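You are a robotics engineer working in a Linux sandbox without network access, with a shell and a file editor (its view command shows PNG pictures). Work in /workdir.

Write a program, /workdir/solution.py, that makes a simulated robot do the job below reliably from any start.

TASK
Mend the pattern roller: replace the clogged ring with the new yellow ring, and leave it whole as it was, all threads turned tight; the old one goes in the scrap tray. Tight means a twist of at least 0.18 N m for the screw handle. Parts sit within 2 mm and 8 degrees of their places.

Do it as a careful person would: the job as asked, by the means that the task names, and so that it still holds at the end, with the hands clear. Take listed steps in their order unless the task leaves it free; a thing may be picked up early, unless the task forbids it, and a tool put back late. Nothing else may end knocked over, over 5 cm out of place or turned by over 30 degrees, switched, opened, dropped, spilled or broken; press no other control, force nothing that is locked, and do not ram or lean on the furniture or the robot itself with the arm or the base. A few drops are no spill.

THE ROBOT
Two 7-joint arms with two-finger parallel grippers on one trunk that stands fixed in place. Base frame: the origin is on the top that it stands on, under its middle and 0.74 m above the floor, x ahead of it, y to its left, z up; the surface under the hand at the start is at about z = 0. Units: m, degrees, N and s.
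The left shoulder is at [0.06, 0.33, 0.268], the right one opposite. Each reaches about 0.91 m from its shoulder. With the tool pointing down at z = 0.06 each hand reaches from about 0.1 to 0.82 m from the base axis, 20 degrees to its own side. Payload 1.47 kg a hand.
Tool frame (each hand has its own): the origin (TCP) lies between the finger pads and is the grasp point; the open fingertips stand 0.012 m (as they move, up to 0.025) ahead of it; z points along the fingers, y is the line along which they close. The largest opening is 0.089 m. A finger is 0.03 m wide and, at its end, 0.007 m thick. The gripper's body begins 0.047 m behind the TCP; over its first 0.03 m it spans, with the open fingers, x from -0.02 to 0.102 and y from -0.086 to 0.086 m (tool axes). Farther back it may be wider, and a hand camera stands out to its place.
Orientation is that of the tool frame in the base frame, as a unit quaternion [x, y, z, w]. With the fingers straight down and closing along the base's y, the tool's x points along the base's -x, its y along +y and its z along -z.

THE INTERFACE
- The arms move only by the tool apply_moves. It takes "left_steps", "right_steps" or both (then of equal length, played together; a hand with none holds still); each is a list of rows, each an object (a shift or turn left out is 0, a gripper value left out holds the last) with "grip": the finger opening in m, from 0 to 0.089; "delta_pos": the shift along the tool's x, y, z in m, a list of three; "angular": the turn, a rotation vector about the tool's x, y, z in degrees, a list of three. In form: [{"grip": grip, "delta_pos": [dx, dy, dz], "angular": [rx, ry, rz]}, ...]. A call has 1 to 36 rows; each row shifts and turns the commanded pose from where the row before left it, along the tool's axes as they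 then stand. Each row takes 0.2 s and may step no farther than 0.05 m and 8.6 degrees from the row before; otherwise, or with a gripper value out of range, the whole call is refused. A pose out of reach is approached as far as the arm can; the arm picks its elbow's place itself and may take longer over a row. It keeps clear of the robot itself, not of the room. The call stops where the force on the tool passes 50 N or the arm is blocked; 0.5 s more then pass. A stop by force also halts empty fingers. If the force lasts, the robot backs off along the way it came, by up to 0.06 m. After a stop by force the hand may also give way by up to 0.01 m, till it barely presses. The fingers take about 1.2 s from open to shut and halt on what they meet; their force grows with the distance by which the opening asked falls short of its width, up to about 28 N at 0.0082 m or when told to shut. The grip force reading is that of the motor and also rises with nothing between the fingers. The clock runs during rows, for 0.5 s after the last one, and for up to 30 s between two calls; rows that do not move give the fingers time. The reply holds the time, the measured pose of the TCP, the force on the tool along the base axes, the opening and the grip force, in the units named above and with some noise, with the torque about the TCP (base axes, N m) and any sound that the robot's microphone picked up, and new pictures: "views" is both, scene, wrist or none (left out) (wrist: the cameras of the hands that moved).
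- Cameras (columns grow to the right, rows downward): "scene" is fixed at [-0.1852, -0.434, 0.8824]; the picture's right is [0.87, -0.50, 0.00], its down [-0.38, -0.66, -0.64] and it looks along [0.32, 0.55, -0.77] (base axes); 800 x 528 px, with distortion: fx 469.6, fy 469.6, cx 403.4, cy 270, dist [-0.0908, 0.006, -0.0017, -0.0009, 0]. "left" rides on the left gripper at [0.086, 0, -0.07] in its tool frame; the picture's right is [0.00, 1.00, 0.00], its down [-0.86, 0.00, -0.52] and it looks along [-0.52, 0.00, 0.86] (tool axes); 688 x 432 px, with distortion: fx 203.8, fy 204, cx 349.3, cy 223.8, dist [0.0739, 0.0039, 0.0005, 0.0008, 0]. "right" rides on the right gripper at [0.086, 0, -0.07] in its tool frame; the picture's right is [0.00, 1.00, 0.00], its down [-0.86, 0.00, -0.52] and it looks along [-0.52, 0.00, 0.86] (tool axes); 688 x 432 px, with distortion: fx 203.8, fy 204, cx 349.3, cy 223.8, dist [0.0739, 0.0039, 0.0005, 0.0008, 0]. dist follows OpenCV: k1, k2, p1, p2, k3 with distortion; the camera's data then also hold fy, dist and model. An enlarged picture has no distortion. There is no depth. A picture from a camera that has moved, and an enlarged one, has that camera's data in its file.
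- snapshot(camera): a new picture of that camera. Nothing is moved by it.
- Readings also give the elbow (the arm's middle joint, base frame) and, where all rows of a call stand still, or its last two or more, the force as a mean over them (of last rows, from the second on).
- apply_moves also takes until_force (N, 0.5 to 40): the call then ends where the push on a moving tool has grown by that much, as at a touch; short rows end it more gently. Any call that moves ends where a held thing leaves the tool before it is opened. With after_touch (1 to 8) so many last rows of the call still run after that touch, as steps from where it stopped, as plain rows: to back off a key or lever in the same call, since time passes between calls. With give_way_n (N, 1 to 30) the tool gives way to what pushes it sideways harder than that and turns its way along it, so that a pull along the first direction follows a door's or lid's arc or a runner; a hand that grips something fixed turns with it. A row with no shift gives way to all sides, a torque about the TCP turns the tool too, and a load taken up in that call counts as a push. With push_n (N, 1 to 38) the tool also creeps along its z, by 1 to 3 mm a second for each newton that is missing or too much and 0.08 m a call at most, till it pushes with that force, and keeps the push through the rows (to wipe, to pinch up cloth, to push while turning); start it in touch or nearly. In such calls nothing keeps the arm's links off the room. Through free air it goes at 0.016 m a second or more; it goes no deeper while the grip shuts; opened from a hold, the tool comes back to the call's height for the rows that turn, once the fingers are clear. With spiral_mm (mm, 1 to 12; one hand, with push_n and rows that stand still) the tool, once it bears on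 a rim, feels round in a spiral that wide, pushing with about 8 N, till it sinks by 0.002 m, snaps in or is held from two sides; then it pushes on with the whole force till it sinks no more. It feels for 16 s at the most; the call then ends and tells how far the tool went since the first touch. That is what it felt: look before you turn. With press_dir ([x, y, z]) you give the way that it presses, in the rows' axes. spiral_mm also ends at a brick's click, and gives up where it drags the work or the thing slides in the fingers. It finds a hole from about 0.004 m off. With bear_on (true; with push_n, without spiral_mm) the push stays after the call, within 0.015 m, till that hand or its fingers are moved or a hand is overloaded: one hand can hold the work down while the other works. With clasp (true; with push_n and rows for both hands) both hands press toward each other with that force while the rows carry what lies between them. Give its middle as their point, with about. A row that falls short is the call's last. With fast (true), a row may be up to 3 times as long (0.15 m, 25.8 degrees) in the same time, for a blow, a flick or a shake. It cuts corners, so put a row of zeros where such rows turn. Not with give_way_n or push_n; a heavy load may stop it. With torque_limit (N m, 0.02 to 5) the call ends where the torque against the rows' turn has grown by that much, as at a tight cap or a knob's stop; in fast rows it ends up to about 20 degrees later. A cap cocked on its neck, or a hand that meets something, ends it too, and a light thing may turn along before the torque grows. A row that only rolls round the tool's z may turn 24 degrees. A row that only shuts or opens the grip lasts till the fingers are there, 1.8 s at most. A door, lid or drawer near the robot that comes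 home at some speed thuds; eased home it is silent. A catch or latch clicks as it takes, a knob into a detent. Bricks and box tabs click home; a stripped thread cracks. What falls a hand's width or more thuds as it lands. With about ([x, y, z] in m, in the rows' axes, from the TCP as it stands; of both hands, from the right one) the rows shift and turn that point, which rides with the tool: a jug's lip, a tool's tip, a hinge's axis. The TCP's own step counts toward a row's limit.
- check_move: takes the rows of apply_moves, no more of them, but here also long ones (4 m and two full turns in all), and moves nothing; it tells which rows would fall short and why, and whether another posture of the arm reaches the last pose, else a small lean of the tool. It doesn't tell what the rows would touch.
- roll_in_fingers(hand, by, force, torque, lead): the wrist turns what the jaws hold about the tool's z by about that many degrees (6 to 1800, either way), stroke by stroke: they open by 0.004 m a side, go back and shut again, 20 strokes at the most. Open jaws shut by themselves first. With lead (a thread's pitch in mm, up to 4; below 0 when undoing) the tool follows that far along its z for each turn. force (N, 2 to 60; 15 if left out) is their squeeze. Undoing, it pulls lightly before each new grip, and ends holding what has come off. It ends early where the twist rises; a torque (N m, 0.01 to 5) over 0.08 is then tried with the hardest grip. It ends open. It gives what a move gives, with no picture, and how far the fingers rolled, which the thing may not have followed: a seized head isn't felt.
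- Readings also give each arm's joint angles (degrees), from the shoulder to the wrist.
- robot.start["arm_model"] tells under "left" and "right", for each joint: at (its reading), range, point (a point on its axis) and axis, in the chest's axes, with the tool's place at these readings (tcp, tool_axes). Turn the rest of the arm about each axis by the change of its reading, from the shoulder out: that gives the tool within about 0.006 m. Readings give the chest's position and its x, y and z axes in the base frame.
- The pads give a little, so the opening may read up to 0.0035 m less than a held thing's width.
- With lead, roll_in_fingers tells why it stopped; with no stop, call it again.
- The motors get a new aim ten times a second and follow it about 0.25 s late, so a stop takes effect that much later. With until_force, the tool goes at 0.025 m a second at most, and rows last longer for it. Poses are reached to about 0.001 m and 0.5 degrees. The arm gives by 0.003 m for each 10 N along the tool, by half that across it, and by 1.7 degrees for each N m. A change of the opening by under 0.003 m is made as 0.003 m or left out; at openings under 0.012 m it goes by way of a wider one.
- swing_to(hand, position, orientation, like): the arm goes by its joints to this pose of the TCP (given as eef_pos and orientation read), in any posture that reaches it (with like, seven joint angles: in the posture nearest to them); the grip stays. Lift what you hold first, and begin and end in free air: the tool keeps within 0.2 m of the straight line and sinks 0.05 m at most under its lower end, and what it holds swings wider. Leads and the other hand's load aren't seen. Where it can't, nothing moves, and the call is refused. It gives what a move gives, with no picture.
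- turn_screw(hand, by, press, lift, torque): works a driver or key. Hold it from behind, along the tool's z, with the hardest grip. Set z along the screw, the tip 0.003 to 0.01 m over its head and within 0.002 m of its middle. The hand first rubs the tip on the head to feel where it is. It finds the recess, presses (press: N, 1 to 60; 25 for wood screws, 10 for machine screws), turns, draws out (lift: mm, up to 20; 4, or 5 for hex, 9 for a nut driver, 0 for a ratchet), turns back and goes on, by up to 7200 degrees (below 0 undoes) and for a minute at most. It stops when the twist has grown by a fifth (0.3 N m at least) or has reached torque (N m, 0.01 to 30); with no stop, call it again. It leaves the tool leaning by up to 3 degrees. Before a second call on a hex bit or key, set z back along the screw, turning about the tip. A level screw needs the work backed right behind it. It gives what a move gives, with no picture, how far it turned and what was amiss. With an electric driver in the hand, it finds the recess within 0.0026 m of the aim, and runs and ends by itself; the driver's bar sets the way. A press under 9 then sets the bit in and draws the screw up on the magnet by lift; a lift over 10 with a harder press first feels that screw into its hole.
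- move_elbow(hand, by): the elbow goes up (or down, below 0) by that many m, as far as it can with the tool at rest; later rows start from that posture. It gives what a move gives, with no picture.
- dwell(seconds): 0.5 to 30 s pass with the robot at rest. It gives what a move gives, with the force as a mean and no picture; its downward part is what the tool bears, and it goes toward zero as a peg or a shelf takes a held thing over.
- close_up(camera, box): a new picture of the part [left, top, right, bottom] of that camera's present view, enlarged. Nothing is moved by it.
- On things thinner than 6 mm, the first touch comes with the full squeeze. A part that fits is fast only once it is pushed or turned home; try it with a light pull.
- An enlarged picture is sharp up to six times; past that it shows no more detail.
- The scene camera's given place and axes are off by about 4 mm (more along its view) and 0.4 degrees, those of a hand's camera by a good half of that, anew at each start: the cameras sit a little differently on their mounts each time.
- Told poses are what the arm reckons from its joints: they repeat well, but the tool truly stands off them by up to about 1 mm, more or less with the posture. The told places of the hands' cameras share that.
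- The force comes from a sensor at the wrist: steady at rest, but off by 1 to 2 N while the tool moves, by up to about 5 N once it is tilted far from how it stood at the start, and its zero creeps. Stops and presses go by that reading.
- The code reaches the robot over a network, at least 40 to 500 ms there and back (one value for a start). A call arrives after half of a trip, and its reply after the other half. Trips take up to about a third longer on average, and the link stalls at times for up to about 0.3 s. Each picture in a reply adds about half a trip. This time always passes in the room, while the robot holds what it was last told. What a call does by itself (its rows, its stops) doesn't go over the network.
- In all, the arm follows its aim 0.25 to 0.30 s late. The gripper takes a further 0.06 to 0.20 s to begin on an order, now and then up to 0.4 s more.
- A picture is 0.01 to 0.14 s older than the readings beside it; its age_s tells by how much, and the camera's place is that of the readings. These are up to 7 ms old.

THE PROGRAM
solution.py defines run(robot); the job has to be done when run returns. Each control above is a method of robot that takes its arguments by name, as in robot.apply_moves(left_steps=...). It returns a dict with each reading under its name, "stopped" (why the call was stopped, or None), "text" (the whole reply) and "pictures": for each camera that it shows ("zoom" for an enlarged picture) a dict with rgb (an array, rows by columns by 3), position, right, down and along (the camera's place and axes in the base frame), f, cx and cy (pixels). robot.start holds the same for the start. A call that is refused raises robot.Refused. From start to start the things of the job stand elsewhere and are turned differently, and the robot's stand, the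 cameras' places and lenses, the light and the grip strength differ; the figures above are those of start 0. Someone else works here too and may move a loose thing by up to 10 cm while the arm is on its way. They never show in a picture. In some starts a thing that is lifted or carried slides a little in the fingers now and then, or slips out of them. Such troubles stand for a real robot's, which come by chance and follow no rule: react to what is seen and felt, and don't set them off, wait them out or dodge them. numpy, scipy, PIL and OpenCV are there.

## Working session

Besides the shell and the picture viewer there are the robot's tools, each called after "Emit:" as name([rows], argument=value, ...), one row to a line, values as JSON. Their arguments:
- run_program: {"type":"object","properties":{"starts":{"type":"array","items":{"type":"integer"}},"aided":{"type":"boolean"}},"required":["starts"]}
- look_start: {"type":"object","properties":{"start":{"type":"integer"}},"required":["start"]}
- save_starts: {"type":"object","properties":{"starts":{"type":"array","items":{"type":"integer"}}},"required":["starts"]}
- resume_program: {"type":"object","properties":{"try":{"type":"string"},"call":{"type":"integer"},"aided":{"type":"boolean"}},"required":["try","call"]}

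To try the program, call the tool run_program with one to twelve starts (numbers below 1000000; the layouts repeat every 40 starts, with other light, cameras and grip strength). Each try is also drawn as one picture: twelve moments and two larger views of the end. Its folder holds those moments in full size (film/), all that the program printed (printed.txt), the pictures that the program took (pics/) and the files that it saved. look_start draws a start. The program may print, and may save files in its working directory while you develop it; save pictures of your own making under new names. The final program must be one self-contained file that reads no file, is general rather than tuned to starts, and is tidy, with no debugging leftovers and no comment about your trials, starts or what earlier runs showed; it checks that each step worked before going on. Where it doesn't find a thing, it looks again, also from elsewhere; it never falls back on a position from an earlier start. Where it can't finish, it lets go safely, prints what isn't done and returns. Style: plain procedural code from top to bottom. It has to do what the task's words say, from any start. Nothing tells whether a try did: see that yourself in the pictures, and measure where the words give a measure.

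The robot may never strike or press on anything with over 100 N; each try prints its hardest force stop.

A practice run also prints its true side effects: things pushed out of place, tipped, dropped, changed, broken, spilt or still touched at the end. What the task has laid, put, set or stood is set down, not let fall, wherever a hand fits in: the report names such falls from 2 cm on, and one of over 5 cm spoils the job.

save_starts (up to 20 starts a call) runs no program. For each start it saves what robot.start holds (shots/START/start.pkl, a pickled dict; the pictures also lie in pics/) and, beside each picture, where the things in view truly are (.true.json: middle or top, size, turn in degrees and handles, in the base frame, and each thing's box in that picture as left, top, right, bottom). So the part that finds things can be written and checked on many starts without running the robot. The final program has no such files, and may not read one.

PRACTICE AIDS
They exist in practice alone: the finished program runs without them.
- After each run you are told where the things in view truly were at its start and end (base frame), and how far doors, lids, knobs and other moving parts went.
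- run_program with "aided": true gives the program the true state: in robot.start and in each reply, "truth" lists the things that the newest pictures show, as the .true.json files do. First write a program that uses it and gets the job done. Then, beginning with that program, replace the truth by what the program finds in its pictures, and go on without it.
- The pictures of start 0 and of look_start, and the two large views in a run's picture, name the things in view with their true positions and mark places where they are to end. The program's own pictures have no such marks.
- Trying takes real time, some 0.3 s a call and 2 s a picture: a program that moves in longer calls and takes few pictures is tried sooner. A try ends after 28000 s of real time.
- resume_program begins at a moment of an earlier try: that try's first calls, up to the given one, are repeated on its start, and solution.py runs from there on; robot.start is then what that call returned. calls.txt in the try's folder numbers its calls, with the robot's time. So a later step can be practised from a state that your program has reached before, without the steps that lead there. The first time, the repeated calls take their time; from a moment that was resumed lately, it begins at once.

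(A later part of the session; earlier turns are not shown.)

View /workdir/v/m0.png

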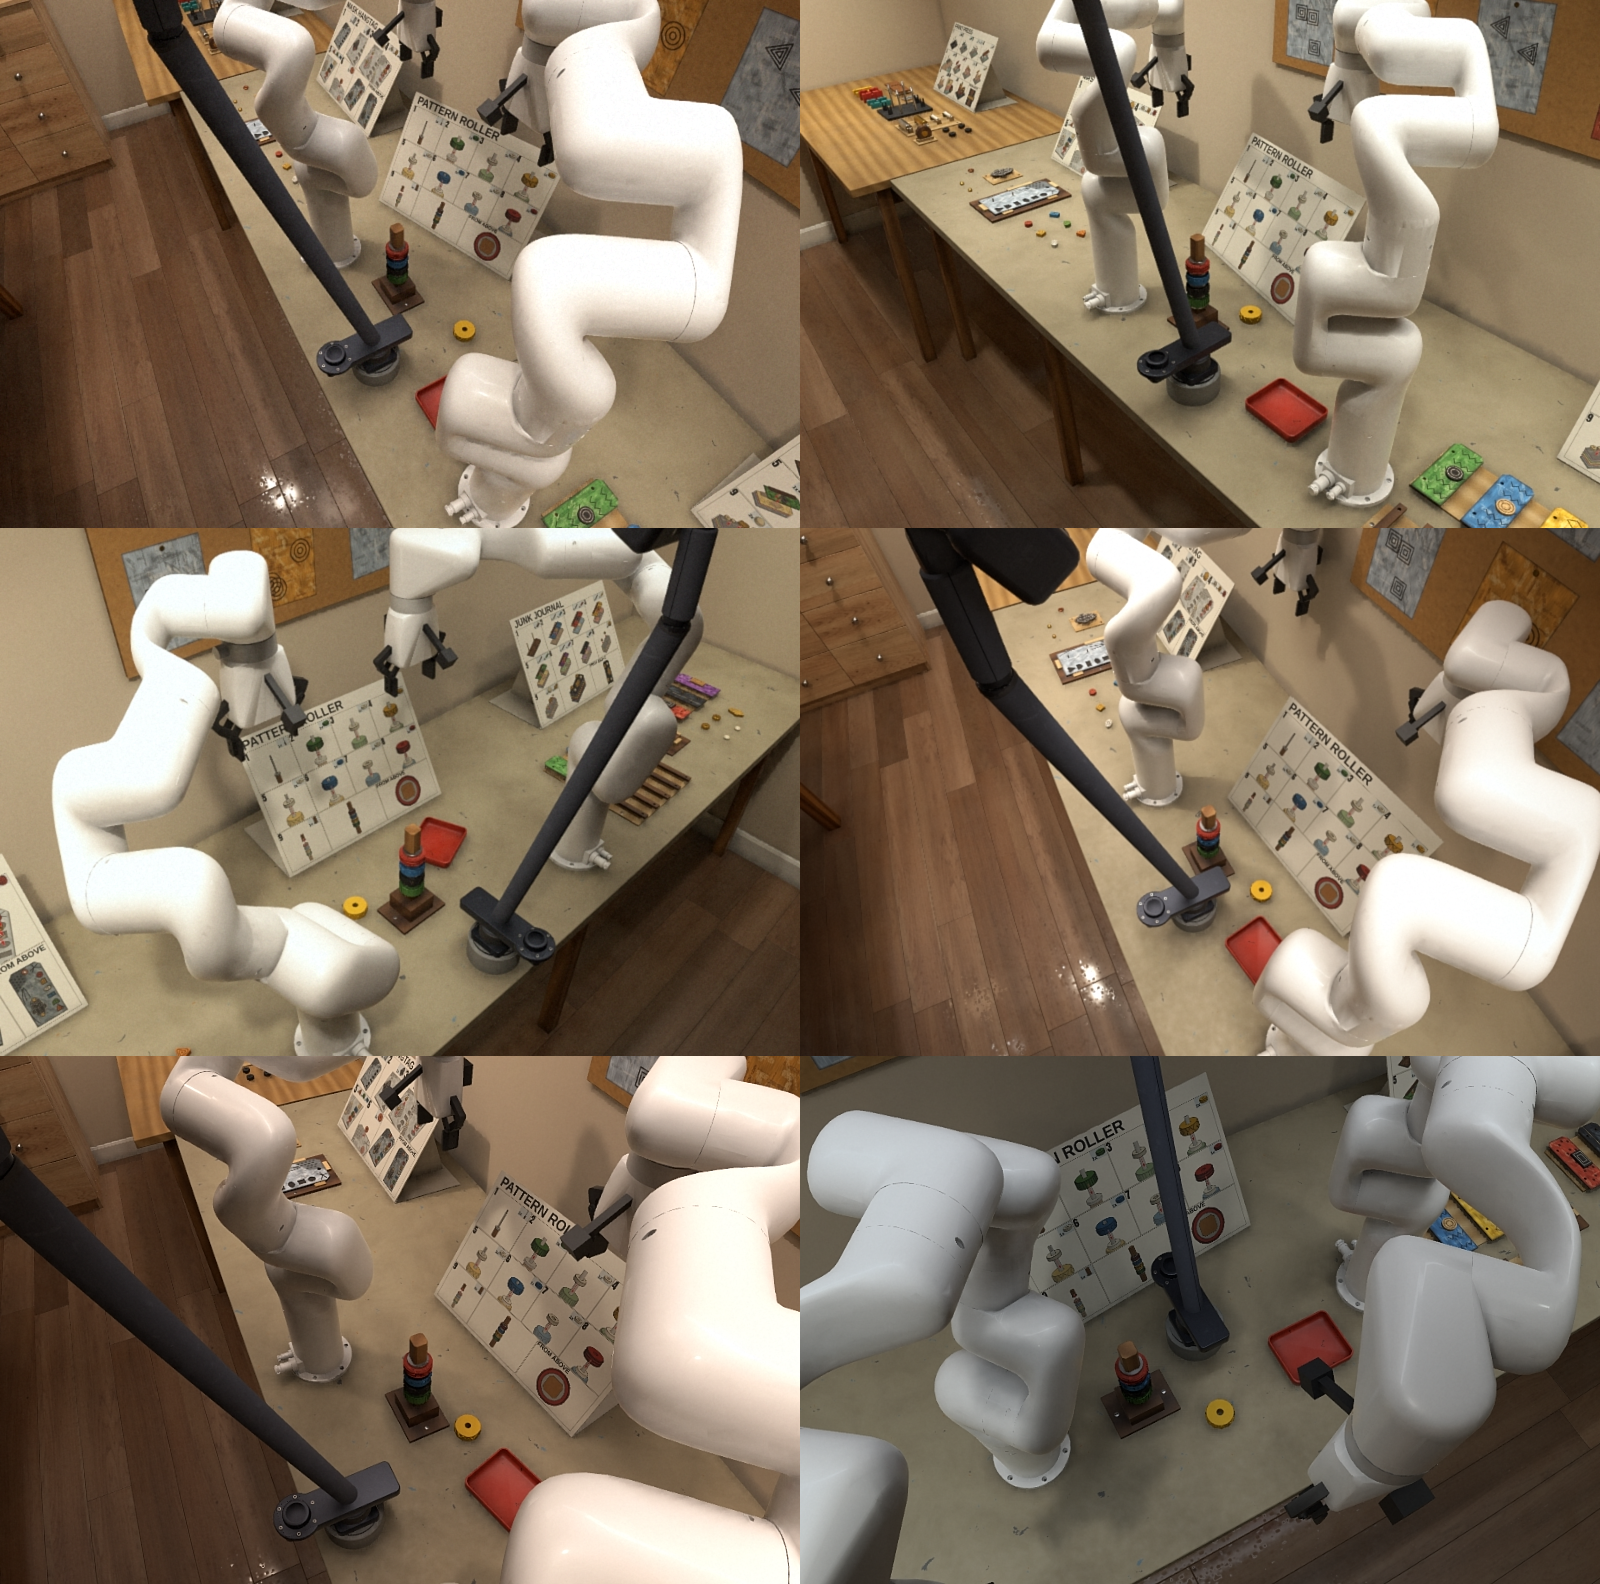

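```bash
cd /workdir; python3 -c "
import json,pickle
for s in range(40):
    th={}
    for c in ['scene','left','right']:
        d=json.load(open(f'shots/{s}/pics/000_{c}.true.json'))
        for t in d['things']:
            if 'centre' not in t:
                th[(t['name'],(0,0,0))]=t; continue
            th[(t['name'],tuple(t['centre']))]=t
    d=pickle.load(open(f'shots/{s}/start.pkl','rb'))
    print(s,'L',d['left_eef_pos'],'R',d['right_eef_pos'],'cam',d['pictures']['scene']['position'],d['pictures']['scene']['f'],d['pictures']['right']['f'],d['pictures']['left']['f'])
    out=[]
    for k,t in sorted(th.items(),key=lambda kv:kv[0]):
        if 'tile' in k[0]: continue
        if 'centre' not in t: out.append(str(t)); continue
        if s<3 or k[0] in('yellow ring','pattern roller leaflet','clogged ring','screw handle'): out.append(f'{k[0][:8]} {k[1]} {t[\"yaw\"]}'+(f' {t[\"size\"]} {t[\"foot_top_z\"]}' if s<3 else ''))
    print('     ','; '.join(out))
"
```

```text
0 L [0.3726, 0.4794, 0.3426] R [0.3186, 0.0324, 0.4176] cam [-0.1852 -0.434   0.8824] 469.6 203.8 203.8
      blue rin (0.13, 0.14, 0.125) -90.0 [0.048, 0.048, 0.018] [0.116, 0.134]; clogged  (0.13, 0.14, 0.098) -90.0 [0.048, 0.048, 0.018] [0.089, 0.107]; green ri (0.13, 0.14, 0.071) -90.0 [0.048, 0.048, 0.018] [0.062, 0.08]; pattern  (0.396, 0.269, 0.133) -71.0 [0.42, 0.193, 0.265] [0.0, 0.265]; red ring (0.13, 0.14, 0.152) -90.0 [0.048, 0.048, 0.018] [0.143, 0.161]; roller s (0.13, 0.14, 0.091) -90.0 [0.036, 0.036, 0.166] [0.008, 0.174]; screw ha (0.13, 0.14, 0.188) -90.0 [0.036, 0.036, 0.054] [0.161, 0.215]; yellow r (0.201, -0.027, 0.009) -165.0 [0.048, 0.048, 0.018] [0.0, 0.018]
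1 L [0.3692, 0.5238, 0.324] R [0.3916, 0.0097, 0.3783] cam [-0.5801 -0.6977  0.8386] 657.0 203.8 203.8
      blue rin (0.13, 0.14, 0.125) -90.0 [0.048, 0.048, 0.018] [0.116, 0.134]; clogged  (0.13, 0.14, 0.098) -90.0 [0.048, 0.048, 0.018] [0.089, 0.107]; green ri (0.13, 0.14, 0.071) -90.0 [0.048, 0.048, 0.018] [0.062, 0.08]; pattern  (0.415, 0.185, 0.133) -102.0 [0.42, 0.193, 0.265] [0.0, 0.265]; red ring (0.13, 0.14, 0.152) -90.0 [0.048, 0.048, 0.018] [0.143, 0.161]; roller s (0.13, 0.14, 0.091) -90.0 [0.036, 0.036, 0.166] [0.008, 0.174]; {'name': 'scrap', 'top': [0.08, -0.16, 0.004], 'size': [0.114, 0.094], 'yaw': -90.0}; screw ha (0.13, 0.14, 0.188) -90.0 [0.036, 0.036, 0.054] [0.161, 0.215]; spacer (0.13, 0.14, 0.111) -90.0 [0.032, 0.032, 0.009] [0.107, 0.116]; spacer (0.13, 0.14, 0.138) -90.0 [0.032, 0.032, 0.009] [0.134, 0.143]; yellow r (0.232, 0.086, 0.009) 98.0 [0.048, 0.048, 0.018] [0.0, 0.018]
2 L [0.3235, 0.2207, 0.4193] R [0.3698, -0.1289, 0.3644] cam [-0.4239  0.6165  0.9959] 657.0 203.8 203.8
      blue rin (0.18, 0.04, 0.125) -90.0 [0.048, 0.048, 0.018] [0.116, 0.134]; clogged  (0.18, 0.04, 0.098) -90.0 [0.048, 0.048, 0.018] [0.089, 0.107]; green ri (0.18, 0.04, 0.071) -90.0 [0.048, 0.048, 0.018] [0.062, 0.08]; pattern  (0.49, -0.043, 0.133) -93.0 [0.42, 0.193, 0.265] [0.0, 0.265]; red ring (0.18, 0.04, 0.152) -90.0 [0.048, 0.048, 0.018] [0.143, 0.161]; roller s (0.18, 0.04, 0.091) -90.0 [0.036, 0.036, 0.166] [0.008, 0.174]; {'name': 'scrap', 'top': [0.271, -0.12, 0.004], 'size': [0.114, 0.094], 'yaw': 113.0}; scrap tr (0.271, -0.12, 0.011) 113.0 [0.12, 0.1, 0.022] [0.0, 0.022]; screw ha (0.18, 0.04, 0.188) -90.0 [0.036, 0.036, 0.054] [0.161, 0.215]; yellow r (0.249, 0.125, 0.009) -46.0 [0.048, 0.048, 0.018] [0.0, 0.018]
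3 L [0.48, 0.4629, 0.3268] R [0.4619, -0.0316, 0.3305] cam [-0.1343 -0.3322  0.9694] 470.5 203.8 203.8
      clogged  (0.08, 0.09, 0.098) -90.0; pattern  (0.321, 0.026, 0.133) -83.0; {'name': 'scrap', 'top': [0.081, -0.144, 0.004], 'size': [0.114, 0.094], 'yaw': 99.0}; screw ha (0.08, 0.09, 0.188) -90.0; yellow r (0.149, -0.03, 0.009) -127.0
4 L [0.3778, 0.4732, 0.3426] R [0.3919, 0.0018, 0.3985] cam [-0.0525 -0.3208  0.8769] 545.1 203.8 203.8
      clogged  (0.18, 0.14, 0.098) -90.0; pattern  (0.467, 0.192, 0.133) -81.0; {'name': 'scrap', 'top': [0.249, -0.068, 0.004], 'size': [0.114, 0.094], 'yaw': -75.0}; screw ha (0.18, 0.14, 0.188) -90.0; yellow r (0.245, 0.065, 0.009) 161.0
5 L [0.3909, -0.0234, 0.3804] R [0.3375, -0.4393, 0.4122] cam [ 0.4589 -0.229   1.0293] 657.0 203.8 203.8
      clogged  (0.07, -0.14, 0.098) 90.0; {'name': 'scrap', 'top': [0.12, 0.16, 0.004], 'size': [0.114, 0.094], 'yaw': 90.0}; screw ha (0.07, -0.14, 0.188) 90.0; yellow r (0.15, -0.034, 0.009) -21.0
6 L [0.1861, 0.7093, 0.4111] R [0.5002, 0.0079, 0.3312] cam [-0.1547 -0.306   0.9713] 554.5 203.8 203.8
      clogged  (0.13, 0.14, 0.098) -90.0; pattern  (0.428, 0.185, 0.133) -84.0; {'name': 'scrap', 'top': [0.08, -0.16, 0.004], 'size': [0.114, 0.094], 'yaw': -90.0}; screw ha (0.13, 0.14, 0.188) -90.0; yellow r (0.015, 0.148, 0.009) 92.0
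7 L [0.4167, 0.4875, 0.3196] R [0.319, 0.0296, 0.3974] cam [-0.3104 -0.5181  0.6937] 559.1 203.8 203.8
      clogged  (0.13, 0.14, 0.098) -90.0; pattern  (0.424, 0.135, 0.133) -83.0; {'name': 'scrap', 'top': [0.08, -0.16, 0.004], 'size': [0.114, 0.094], 'yaw': -90.0}; screw ha (0.13, 0.14, 0.188) -90.0; yellow r (0.184, -0.102, 0.009) -138.0
8 L [0.336, 0.4177, 0.3908] R [0.3875, 0.0559, 0.32] cam [-0.905  -0.8779  1.0272] 657.0 203.8 203.8
      clogged  (0.13, 0.14, 0.098) -90.0; pattern  (0.411, 0.228, 0.133) -97.0; {'name': 'scrap', 'top': [0.08, -0.16, 0.004], 'size': [0.114, 0.094], 'yaw': -90.0}; screw ha (0.13, 0.14, 0.188) -90.0; yellow r (0.221, 0.148, 0.009) 21.0
9 L [0.368, 0.5307, 0.3944] R [0.3195, 0.0257, 0.4115] cam [-0.671  -0.8251  0.5507] 657.0 203.8 203.8
      clogged  (0.13, 0.14, 0.098) -90.0; pattern  (0.381, 0.123, 0.133) -95.0; {'name': 'scrap', 'top': [0.08, -0.16, 0.004], 'size': [0.114, 0.094], 'yaw': -90.0}; screw ha (0.13, 0.14, 0.188) -90.0; yellow r (0.089, 0.014, 0.009) -5.0
10 L [0.457, 0.465, 0.3573] R [0.4623, 0.0213, 0.3185] cam [-0.6268 -0.7889  0.5621] 657.0 203.8 203.8
      clogged  (0.08, 0.09, 0.098) -90.0; pattern  (0.378, 0.077, 0.133) -89.0; {'name': 'scrap', 'top': [0.136, -0.119, 0.004], 'size': [0.114, 0.094], 'yaw': 180.0}; screw ha (0.08, 0.09, 0.188) -90.0; yellow r (0.184, -0.015, 0.009) 117.0
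11 L [0.3579, 0.4018, 0.3525] R [0.4626, 0.0127, 0.3501] cam [-0.1037  0.0077  0.7814] 453.4 203.8 203.8
      clogged  (0.18, 0.14, 0.098) -90.0; pattern  (0.433, 0.232, 0.133) -72.0; {'name': 'scrap', 'top': [0.13, -0.16, 0.004], 'size': [0.114, 0.094], 'yaw': -90.0}; screw ha (0.18, 0.14, 0.188) -90.0; yellow r (0.188, -0.025, 0.009) 36.0
12 L [0.3854, 0.5122, 0.3519] R [0.4623, 0.0178, 0.3573] cam [-0.1038 -0.008   0.7813] 440.2 203.8 203.8
      clogged  (0.13, 0.14, 0.098) -90.0; pattern  (0.431, 0.086, 0.133) -90.0; {'name': 'scrap', 'top': [0.08, -0.16, 0.004], 'size': [0.114, 0.094], 'yaw': -90.0}; screw ha (0.13, 0.14, 0.188) -90.0; yellow r (0.237, -0.062, 0.009) -46.0
13 L [0.3229, 0.2214, 0.3854] R [0.3847, -0.0753, 0.4018] cam [-0.1036 -0.0163  0.7829] 425.4 203.8 203.8
      clogged  (0.18, 0.09, 0.098) -90.0; pattern  (0.45, -0.028, 0.133) -89.0; {'name': 'scrap', 'top': [0.2, -0.123, 0.004], 'size': [0.114, 0.094], 'yaw': -57.0}; screw ha (0.18, 0.09, 0.188) -90.0; yellow r (0.29, -0.003, 0.009) 81.0
14 L [0.3496, 0.1771, 0.3637] R [0.3719, -0.1226, 0.3178] cam [-0.2093  0.104   1.0098] 618.7 203.8 203.8
      clogged  (0.18, 0.09, 0.098) -90.0; pattern  (0.49, 0.114, 0.133) -94.0; {'name': 'scrap', 'top': [0.215, -0.162, 0.004], 'size': [0.114, 0.094], 'yaw': 20.0}; screw ha (0.18, 0.09, 0.188) -90.0; yellow r (0.091, -0.133, 0.009) -8.0
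15 L [0.371, 0.2766, 0.3586] R [0.4622, -0.02, 0.3777] cam [-0.2673 -0.2753  0.7419] 647.5 203.8 203.8
      clogged  (0.18, 0.09, 0.098) -90.0; pattern  (0.477, -0.025, 0.133) -99.0; {'name': 'scrap', 'top': [0.252, -0.095, 0.004], 'size': [0.114, 0.094], 'yaw': 76.0}; screw ha (0.18, 0.09, 0.188) -90.0; yellow r (0.278, 0.061, 0.009) -37.0
16 L [0.4217, 0.4595, 0.3568] R [0.4637, 0.002, 0.3717] cam [-0.2396 -0.3269  0.9039] 483.3 203.8 203.8
      clogged  (0.13, 0.14, 0.098) -90.0; pattern  (0.37, 0.068, 0.133) -96.0; {'name': 'scrap', 'top': [0.08, -0.16, 0.004], 'size': [0.114, 0.094], 'yaw': -90.0}; screw ha (0.13, 0.14, 0.188) -90.0; yellow r (0.162, 0.0, 0.009) 121.0
17 L [0.3493, 0.4932, 0.4074] R [0.3918, 0.0058, 0.3829] cam [-0.3665 -0.347   0.8316] 504.5 203.8 203.8
      clogged  (0.13, 0.14, 0.098) -90.0; pattern  (0.376, 0.108, 0.133) -90.0; {'name': 'scrap', 'top': [0.08, -0.16, 0.004], 'size': [0.114, 0.094], 'yaw': -90.0}; screw ha (0.13, 0.14, 0.188) -90.0; yellow r (0.125, 0.017, 0.009) 62.0
18 L [0.3805, 0.4491, 0.3251] R [0.3905, 0.0277, 0.3879] cam [-0.5672 -0.4336  0.3747] 657.0 203.8 203.8
      clogged  (0.18, 0.09, 0.098) -90.0; pattern  (0.466, 0.022, 0.133) -91.0; {'name': 'scrap', 'top': [0.209, -0.021, 0.004], 'size': [0.114, 0.094], 'yaw': 8.0}; screw ha (0.18, 0.09, 0.188) -90.0; yellow r (0.011, 0.101, 0.009) 66.0
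19 L [0.4505, 0.4103, 0.3174] R [0.3911, -0.0185, 0.4033] cam [-0.1089 -0.0239  0.781 ] 437.0 203.8 203.8
      clogged  (0.13, 0.09, 0.098) -90.0; pattern  (0.416, 0.135, 0.133) -82.0; {'name': 'scrap', 'top': [0.141, -0.175, 0.004], 'size': [0.114, 0.094], 'yaw': -107.0}; screw ha (0.13, 0.09, 0.188) -90.0; yellow r (0.224, 0.155, 0.009) -106.0
20 L [0.3894, 0.3256, 0.3759] R [0.3809, -0.0899, 0.3504] cam [-0.3404 -0.476   1.1481] 657.0 203.8 203.8
      clogged  (0.18, 0.09, 0.098) -90.0; pattern  (0.464, 0.079, 0.133) -96.0; {'name': 'scrap', 'top': [0.196, -0.134, 0.004], 'size': [0.114, 0.094], 'yaw': 54.0}; screw ha (0.18, 0.09, 0.188) -90.0; yellow r (0.293, 0.048, 0.009) 39.0
21 L [0.3482, 0.3047, 0.4032] R [0.3192, -0.0277, 0.3819] cam [-0.2024  0.1011  1.0122] 530.4 203.8 203.8
      clogged  (0.18, 0.09, 0.098) -90.0; pattern  (0.484, 0.089, 0.133) -94.0; {'name': 'scrap', 'top': [0.202, -0.155, 0.004], 'size': [0.114, 0.094], 'yaw': 102.0}; screw ha (0.18, 0.09, 0.188) -90.0; yellow r (0.06, 0.115, 0.009) 105.0
22 L [0.3847, 0.4496, 0.3195] R [0.3848, 0.0695, 0.3536] cam [-1.7515  2.0884  0.6449] 657.0 203.8 203.8
      clogged  (0.13, 0.14, 0.098) -90.0; pattern  (0.451, 0.009, 0.133) -92.0; screw ha (0.13, 0.14, 0.188) -90.0; yellow r (0.229, 0.0, 0.009) 173.0
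23 L [0.3825, 0.4371, 0.3757] R [0.3272, -0.3302, 0.3573] cam [-0.6902 -1.0938  1.1822] 657.0 203.8 203.8
      clogged  (0.08, 0.09, 0.098) -90.0; pattern  (0.312, 0.154, 0.133) -91.0; {'name': 'scrap', 'top': [0.108, -0.145, 0.004], 'size': [0.114, 0.094], 'yaw': 40.0}; screw ha (0.08, 0.09, 0.188) -90.0; yellow r (0.146, -0.015, 0.009) -26.0
24 L [0.4092, 0.5219, 0.3523] R [0.3907, 0.0369, 0.3341] cam [-0.1017 -0.001   0.7825] 406.5 203.8 203.8
      clogged  (0.13, 0.14, 0.098) -90.0; pattern  (0.414, 0.075, 0.133) -87.0; {'name': 'scrap', 'top': [0.08, -0.16, 0.004], 'size': [0.114, 0.094], 'yaw': -90.0}; screw ha (0.13, 0.14, 0.188) -90.0; yellow r (0.112, -0.041, 0.009) 164.0
25 L [0.3672, 0.1369, 0.4106] R [0.4012, -0.2303, 0.3359] cam [-0.0959 -0.503   0.8189] 589.8 203.8 203.8
      clogged  (0.18, 0.04, 0.098) -90.0; pattern  (0.49, 0.086, 0.133) -87.0; {'name': 'scrap', 'top': [0.222, -0.193, 0.004], 'size': [0.114, 0.094], 'yaw': 17.0}; screw ha (0.18, 0.04, 0.188) -90.0; yellow r (0.274, -0.081, 0.009) 13.0
26 L [0.3889, 0.4284, 0.3744] R [0.3916, 0.013, 0.3907] cam [-1.4664  1.9193  1.5609] 657.0 203.8 203.8
      clogged  (0.13, 0.14, 0.098) -90.0; pattern  (0.452, 0.138, 0.133) -86.0; screw ha (0.13, 0.14, 0.188) -90.0; yellow r (0.22, -0.025, 0.009) 121.0
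27 L [0.3867, 0.2544, 0.3718] R [0.3883, -0.0522, 0.364] cam [-0.2502 -0.331   0.8226] 647.8 203.8 203.8
      clogged  (0.18, 0.09, 0.098) -90.0; pattern  (0.448, 0.009, 0.133) -103.0; {'name': 'scrap', 'top': [0.226, -0.163, 0.004], 'size': [0.114, 0.094], 'yaw': -88.0}; screw ha (0.18, 0.09, 0.188) -90.0; yellow r (0.252, -0.029, 0.009) 5.0
28 L [0.3718, 0.5217, 0.3186] R [0.3834, 0.0778, 0.3824] cam [-0.105   0.0063  0.7803] 450.6 203.8 203.8
      clogged  (0.13, 0.14, 0.098) -90.0; pattern  (0.435, 0.015, 0.133) -85.0; {'name': 'scrap', 'top': [0.08, -0.16, 0.004], 'size': [0.114, 0.094], 'yaw': -90.0}; screw ha (0.13, 0.14, 0.188) -90.0; yellow r (0.184, -0.003, 0.009) -113.0
29 L [0.3719, 0.1229, 0.416] R [0.3579, -0.1587, 0.4193] cam [-0.1688 -0.4442  0.8074] 555.7 203.8 203.8
      clogged  (0.13, 0.04, 0.098) -90.0; pattern  (0.405, 0.111, 0.133) -85.0; {'name': 'scrap', 'top': [0.153, -0.172, 0.004], 'size': [0.114, 0.094], 'yaw': 46.0}; screw ha (0.13, 0.04, 0.188) -90.0; yellow r (0.233, -0.01, 0.009) -53.0
30 L [0.3747, 0.2715, 0.3795] R [0.3766, -0.105, 0.3973] cam [-0.172  -0.3411  0.851 ] 592.9 203.8 203.8
      clogged  (0.18, 0.04, 0.098) -90.0; pattern  (0.446, -0.018, 0.133) -100.0; {'name': 'scrap', 'top': [0.217, -0.123, 0.004], 'size': [0.114, 0.094], 'yaw': 39.0}; screw ha (0.18, 0.04, 0.188) -90.0; yellow r (0.226, 0.138, 0.009) -154.0
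31 L [0.3433, 0.188, 0.3832] R [0.4871, -0.0871, 0.4048] cam [-0.7116 -0.6304  0.5001] 657.0 203.8 203.8
      clogged  (0.18, 0.09, 0.098) -90.0; pattern  (0.463, 0.192, 0.133) -104.0; {'name': 'scrap', 'top': [0.24, -0.157, 0.004], 'size': [0.114, 0.094], 'yaw': 145.0}; screw ha (0.18, 0.09, 0.188) -90.0; yellow r (0.23, -0.036, 0.009) 21.0
32 L [0.3479, 0.1795, 0.3353] R [0.3713, -0.1235, 0.3635] cam [-0.6682 -0.7045  0.6007] 657.0 203.8 203.8
      clogged  (0.18, 0.09, 0.098) -90.0; pattern  (0.429, 0.213, 0.133) -99.0; {'name': 'scrap', 'top': [0.205, -0.169, 0.004], 'size': [0.114, 0.094], 'yaw': -180.0}; screw ha (0.18, 0.09, 0.188) -90.0; yellow r (0.221, -0.052, 0.009) -76.0
33 L [0.3586, 0.483, 0.3187] R [0.4624, 0.028, 0.3287] cam [-0.3182 -0.2978  0.8527] 553.1 203.8 203.8
      clogged  (0.18, 0.14, 0.098) -90.0; pattern  (0.426, 0.025, 0.133) -95.0; {'name': 'scrap', 'top': [0.13, -0.16, 0.004], 'size': [0.114, 0.094], 'yaw': -90.0}; screw ha (0.18, 0.14, 0.188) -90.0; yellow r (0.029, 0.13, 0.009) -130.0
34 L [0.4046, 0.2248, 0.3181] R [0.3179, -0.0451, 0.4012] cam [ 0.0865 -0.6414  0.6734] 641.7 203.8 203.8
      clogged  (0.18, 0.09, 0.098) -90.0; pattern  (0.441, 0.181, 0.133) -74.0; {'name': 'scrap', 'top': [0.217, -0.167, 0.004], 'size': [0.114, 0.094], 'yaw': 133.0}; screw ha (0.18, 0.09, 0.188) -90.0; yellow r (0.171, -0.026, 0.009) 13.0
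35 L [0.3011, 0.43, 0.3956] R [0.3913, 0.0111, 0.4037] cam [-0.2896 -0.2625  0.8884] 483.2 203.8 203.8
      clogged  (0.13, 0.14, 0.098) -90.0; pattern  (0.405, 0.101, 0.133) -96.0; {'name': 'scrap', 'top': [0.08, -0.16, 0.004], 'size': [0.114, 0.094], 'yaw': -90.0}; screw ha (0.13, 0.14, 0.188) -90.0; yellow r (0.099, 0.005, 0.009) 123.0
36 L [0.3528, 0.2996, 0.3756] R [0.3911, -0.0174, 0.4091] cam [-0.1968  0.502   0.8034] 657.0 203.8 203.8
      clogged  (0.18, 0.14, 0.098) -90.0; pattern  (0.471, 0.061, 0.133) -80.0; {'name': 'scrap', 'top': [0.13, -0.16, 0.004], 'size': [0.114, 0.094], 'yaw': -90.0}; screw ha (0.18, 0.14, 0.188) -90.0; yellow r (0.282, -0.027, 0.009) -12.0
37 L [0.3473, 0.4526, 0.41] R [0.3909, 0.0075, 0.41] cam [-0.1614 -0.3352  0.9484] 457.2 203.8 203.8
      clogged  (0.13, 0.14, 0.098) -90.0; pattern  (0.43, 0.131, 0.133) -91.0; {'name': 'scrap', 'top': [0.08, -0.16, 0.004], 'size': [0.114, 0.094], 'yaw': -90.0}; screw ha (0.13, 0.14, 0.188) -90.0; yellow r (0.204, 0.006, 0.009) 167.0
38 L [0.3509, 0.536, 0.4094] R [0.3198, 0.0247, 0.3879] cam [-0.1773 -0.3535  0.9649] 467.2 203.8 203.8
      clogged  (0.13, 0.14, 0.098) -90.0; pattern  (0.383, 0.064, 0.133) -92.0; {'name': 'scrap', 'top': [0.08, -0.16, 0.004], 'size': [0.114, 0.094], 'yaw': -90.0}; screw ha (0.13, 0.14, 0.188) -90.0; yellow r (0.197, 0.222, 0.009) 68.0
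39 L [0.3224, 0.2226, 0.3798] R [0.3272, -0.3297, 0.3567] cam [-1.4433  1.3264  0.807 ] 657.0 203.8 203.8
      clogged  (0.13, 0.09, 0.098) -90.0; pattern  (0.391, 0.187, 0.133) -76.0; {'name': 'scrap', 'top': [0.155, -0.164, 0.004], 'size': [0.114, 0.094], 'yaw': 140.0}; screw ha (0.13, 0.09, 0.188) -90.0; yellow r (0.093, -0.03, 0.009) -41.0
```

```bash
cd /workdir; python3 -c "
from PIL import Image, ImageDraw
for b in range(4):
    W=Image.new('RGB',(1800,1584))
    for i,s in enumerate(range(6+b*9,min(40,6+b*9+9))):
        im=Image.open(f'shots/{s}/pics/000_scene.png').resize((600,396)); ImageDraw.Draw(im).text((5,5),str(s),fill=(0,255,255))
        W.paste(im,((i%3)*600,(i//3)*396))
    W.crop((0,0,1800,1188)).save(f'v/m{b}.png')
"
```

```text
(no output)
```

View /workdir/v/m0.png

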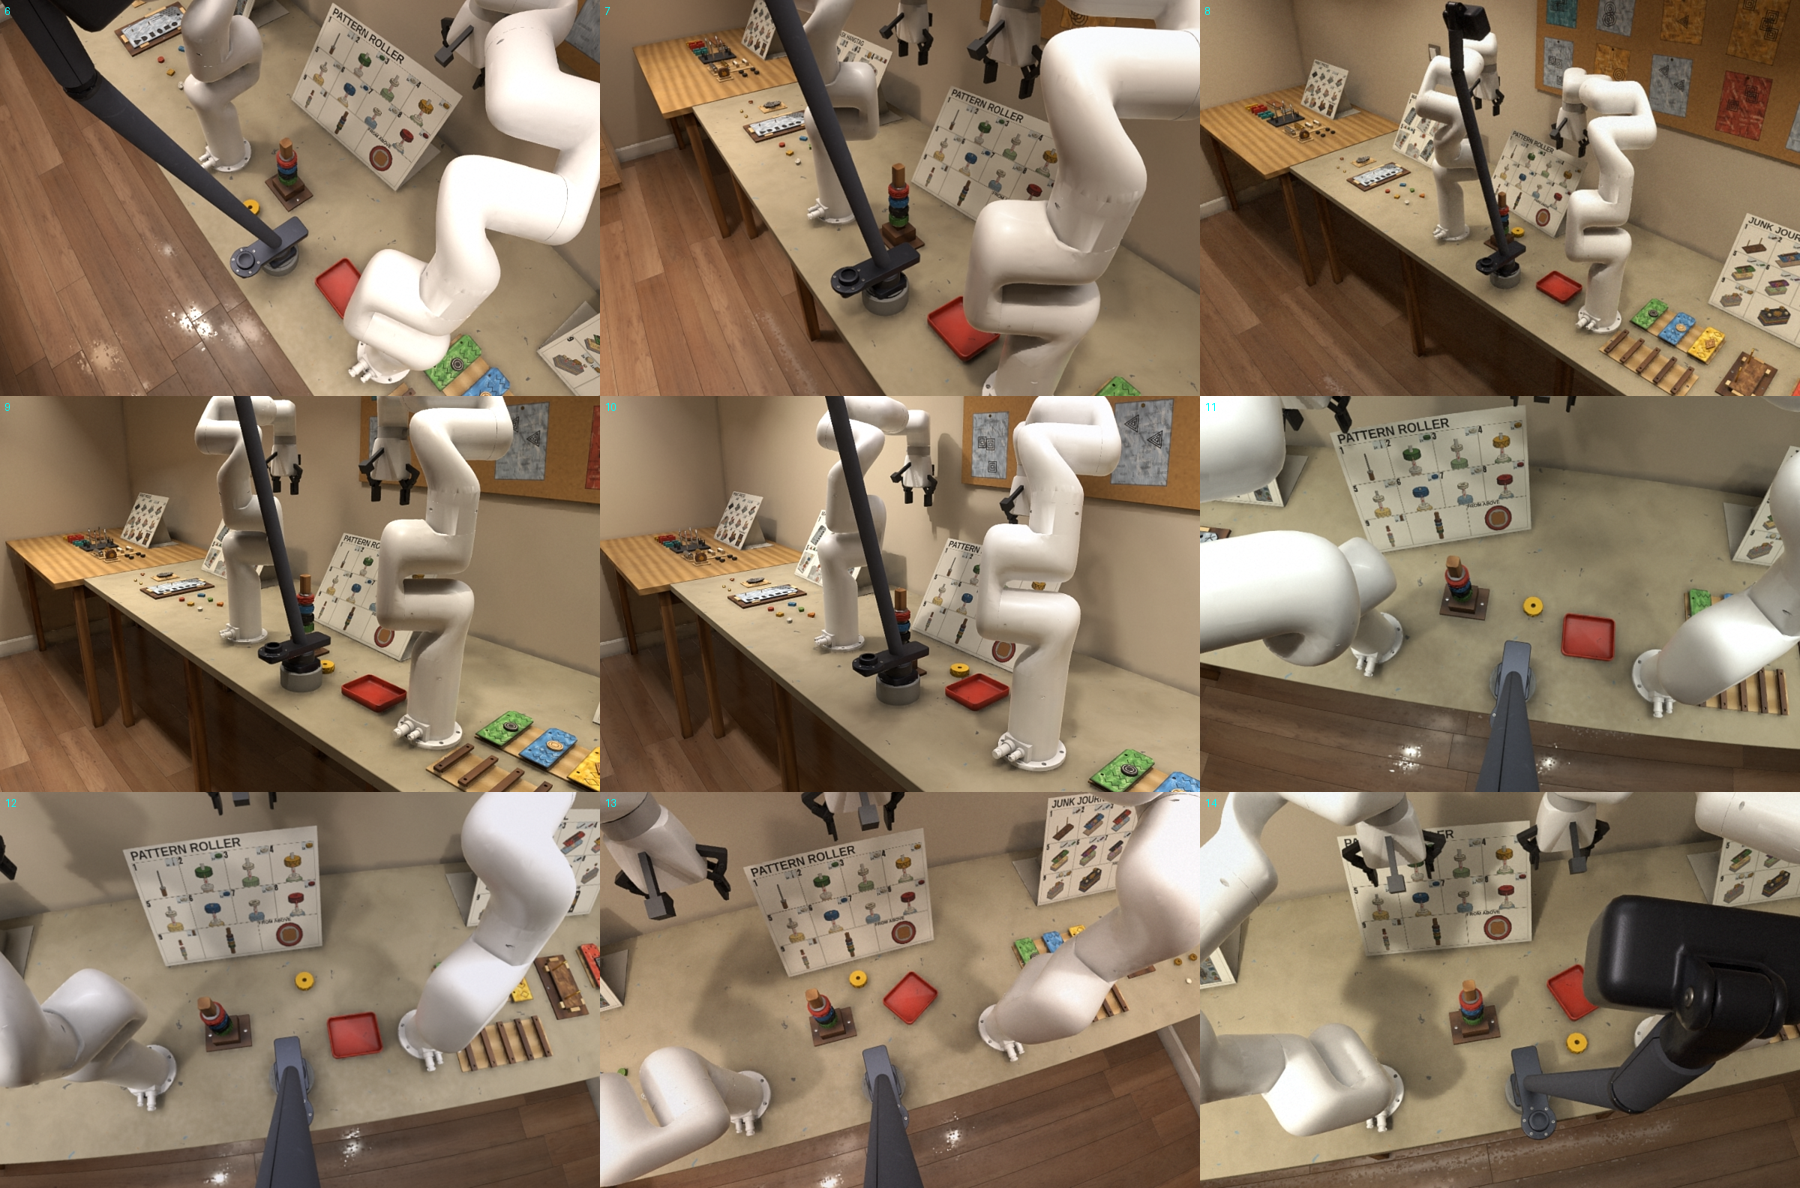

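View /workdir/v/m1.png

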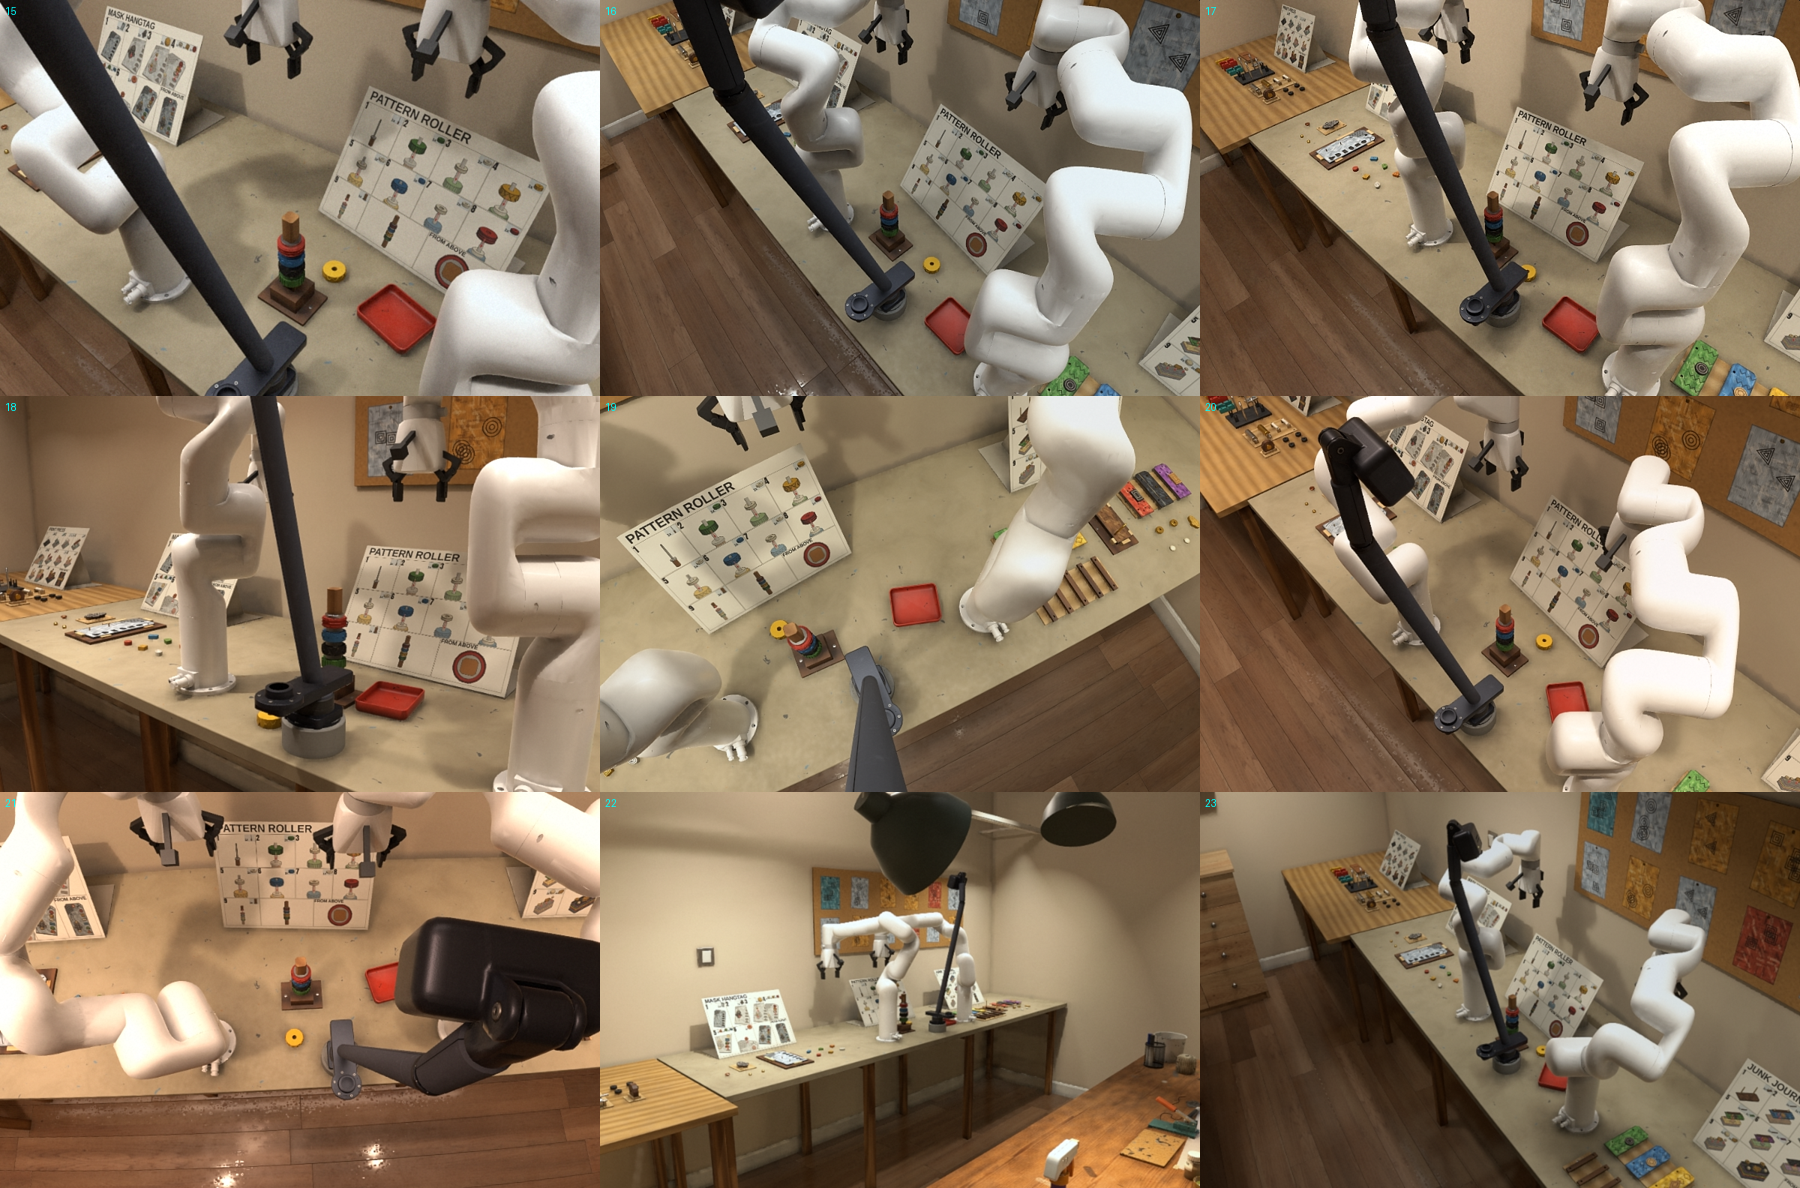

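```bash
cd /workdir; cat > solution.py <<'EOF'
import numpy as np, cv2
def project(p, X):
    d = np.array(X) - p['position']
    x, y, z = d @ p['right'], d @ p['down'], d @ p['along']
    return p['cx'] + p['f'] * x / z, p['cy'] + p['f'] * y / z, z
def run(robot):
    p = robot.start['pictures']['scene']
    print(robot.start['truth'])
    for t in robot.start['truth']['things'] if isinstance(robot.start['truth'], dict) else robot.start['truth']:
        if t['name'] in ('blue ring', 'pattern roller leaflet'):
            u, v, z = project(p, t['centre'])
            h = p['f'] * (0.13 if t['name'] == 'blue ring' else 0.23) / z
            r = robot.close_up(camera='scene', box=[int(max(0,u - h)), int(max(0,v - h)), int(u + h), int(v + h)])
            print(r['text']); print({k:v for k,v in r['pictures']['zoom'].items() if k!='rgb'}, r['pictures']['zoom']['rgb'].shape)
EOF
```

```text
(no output)
```

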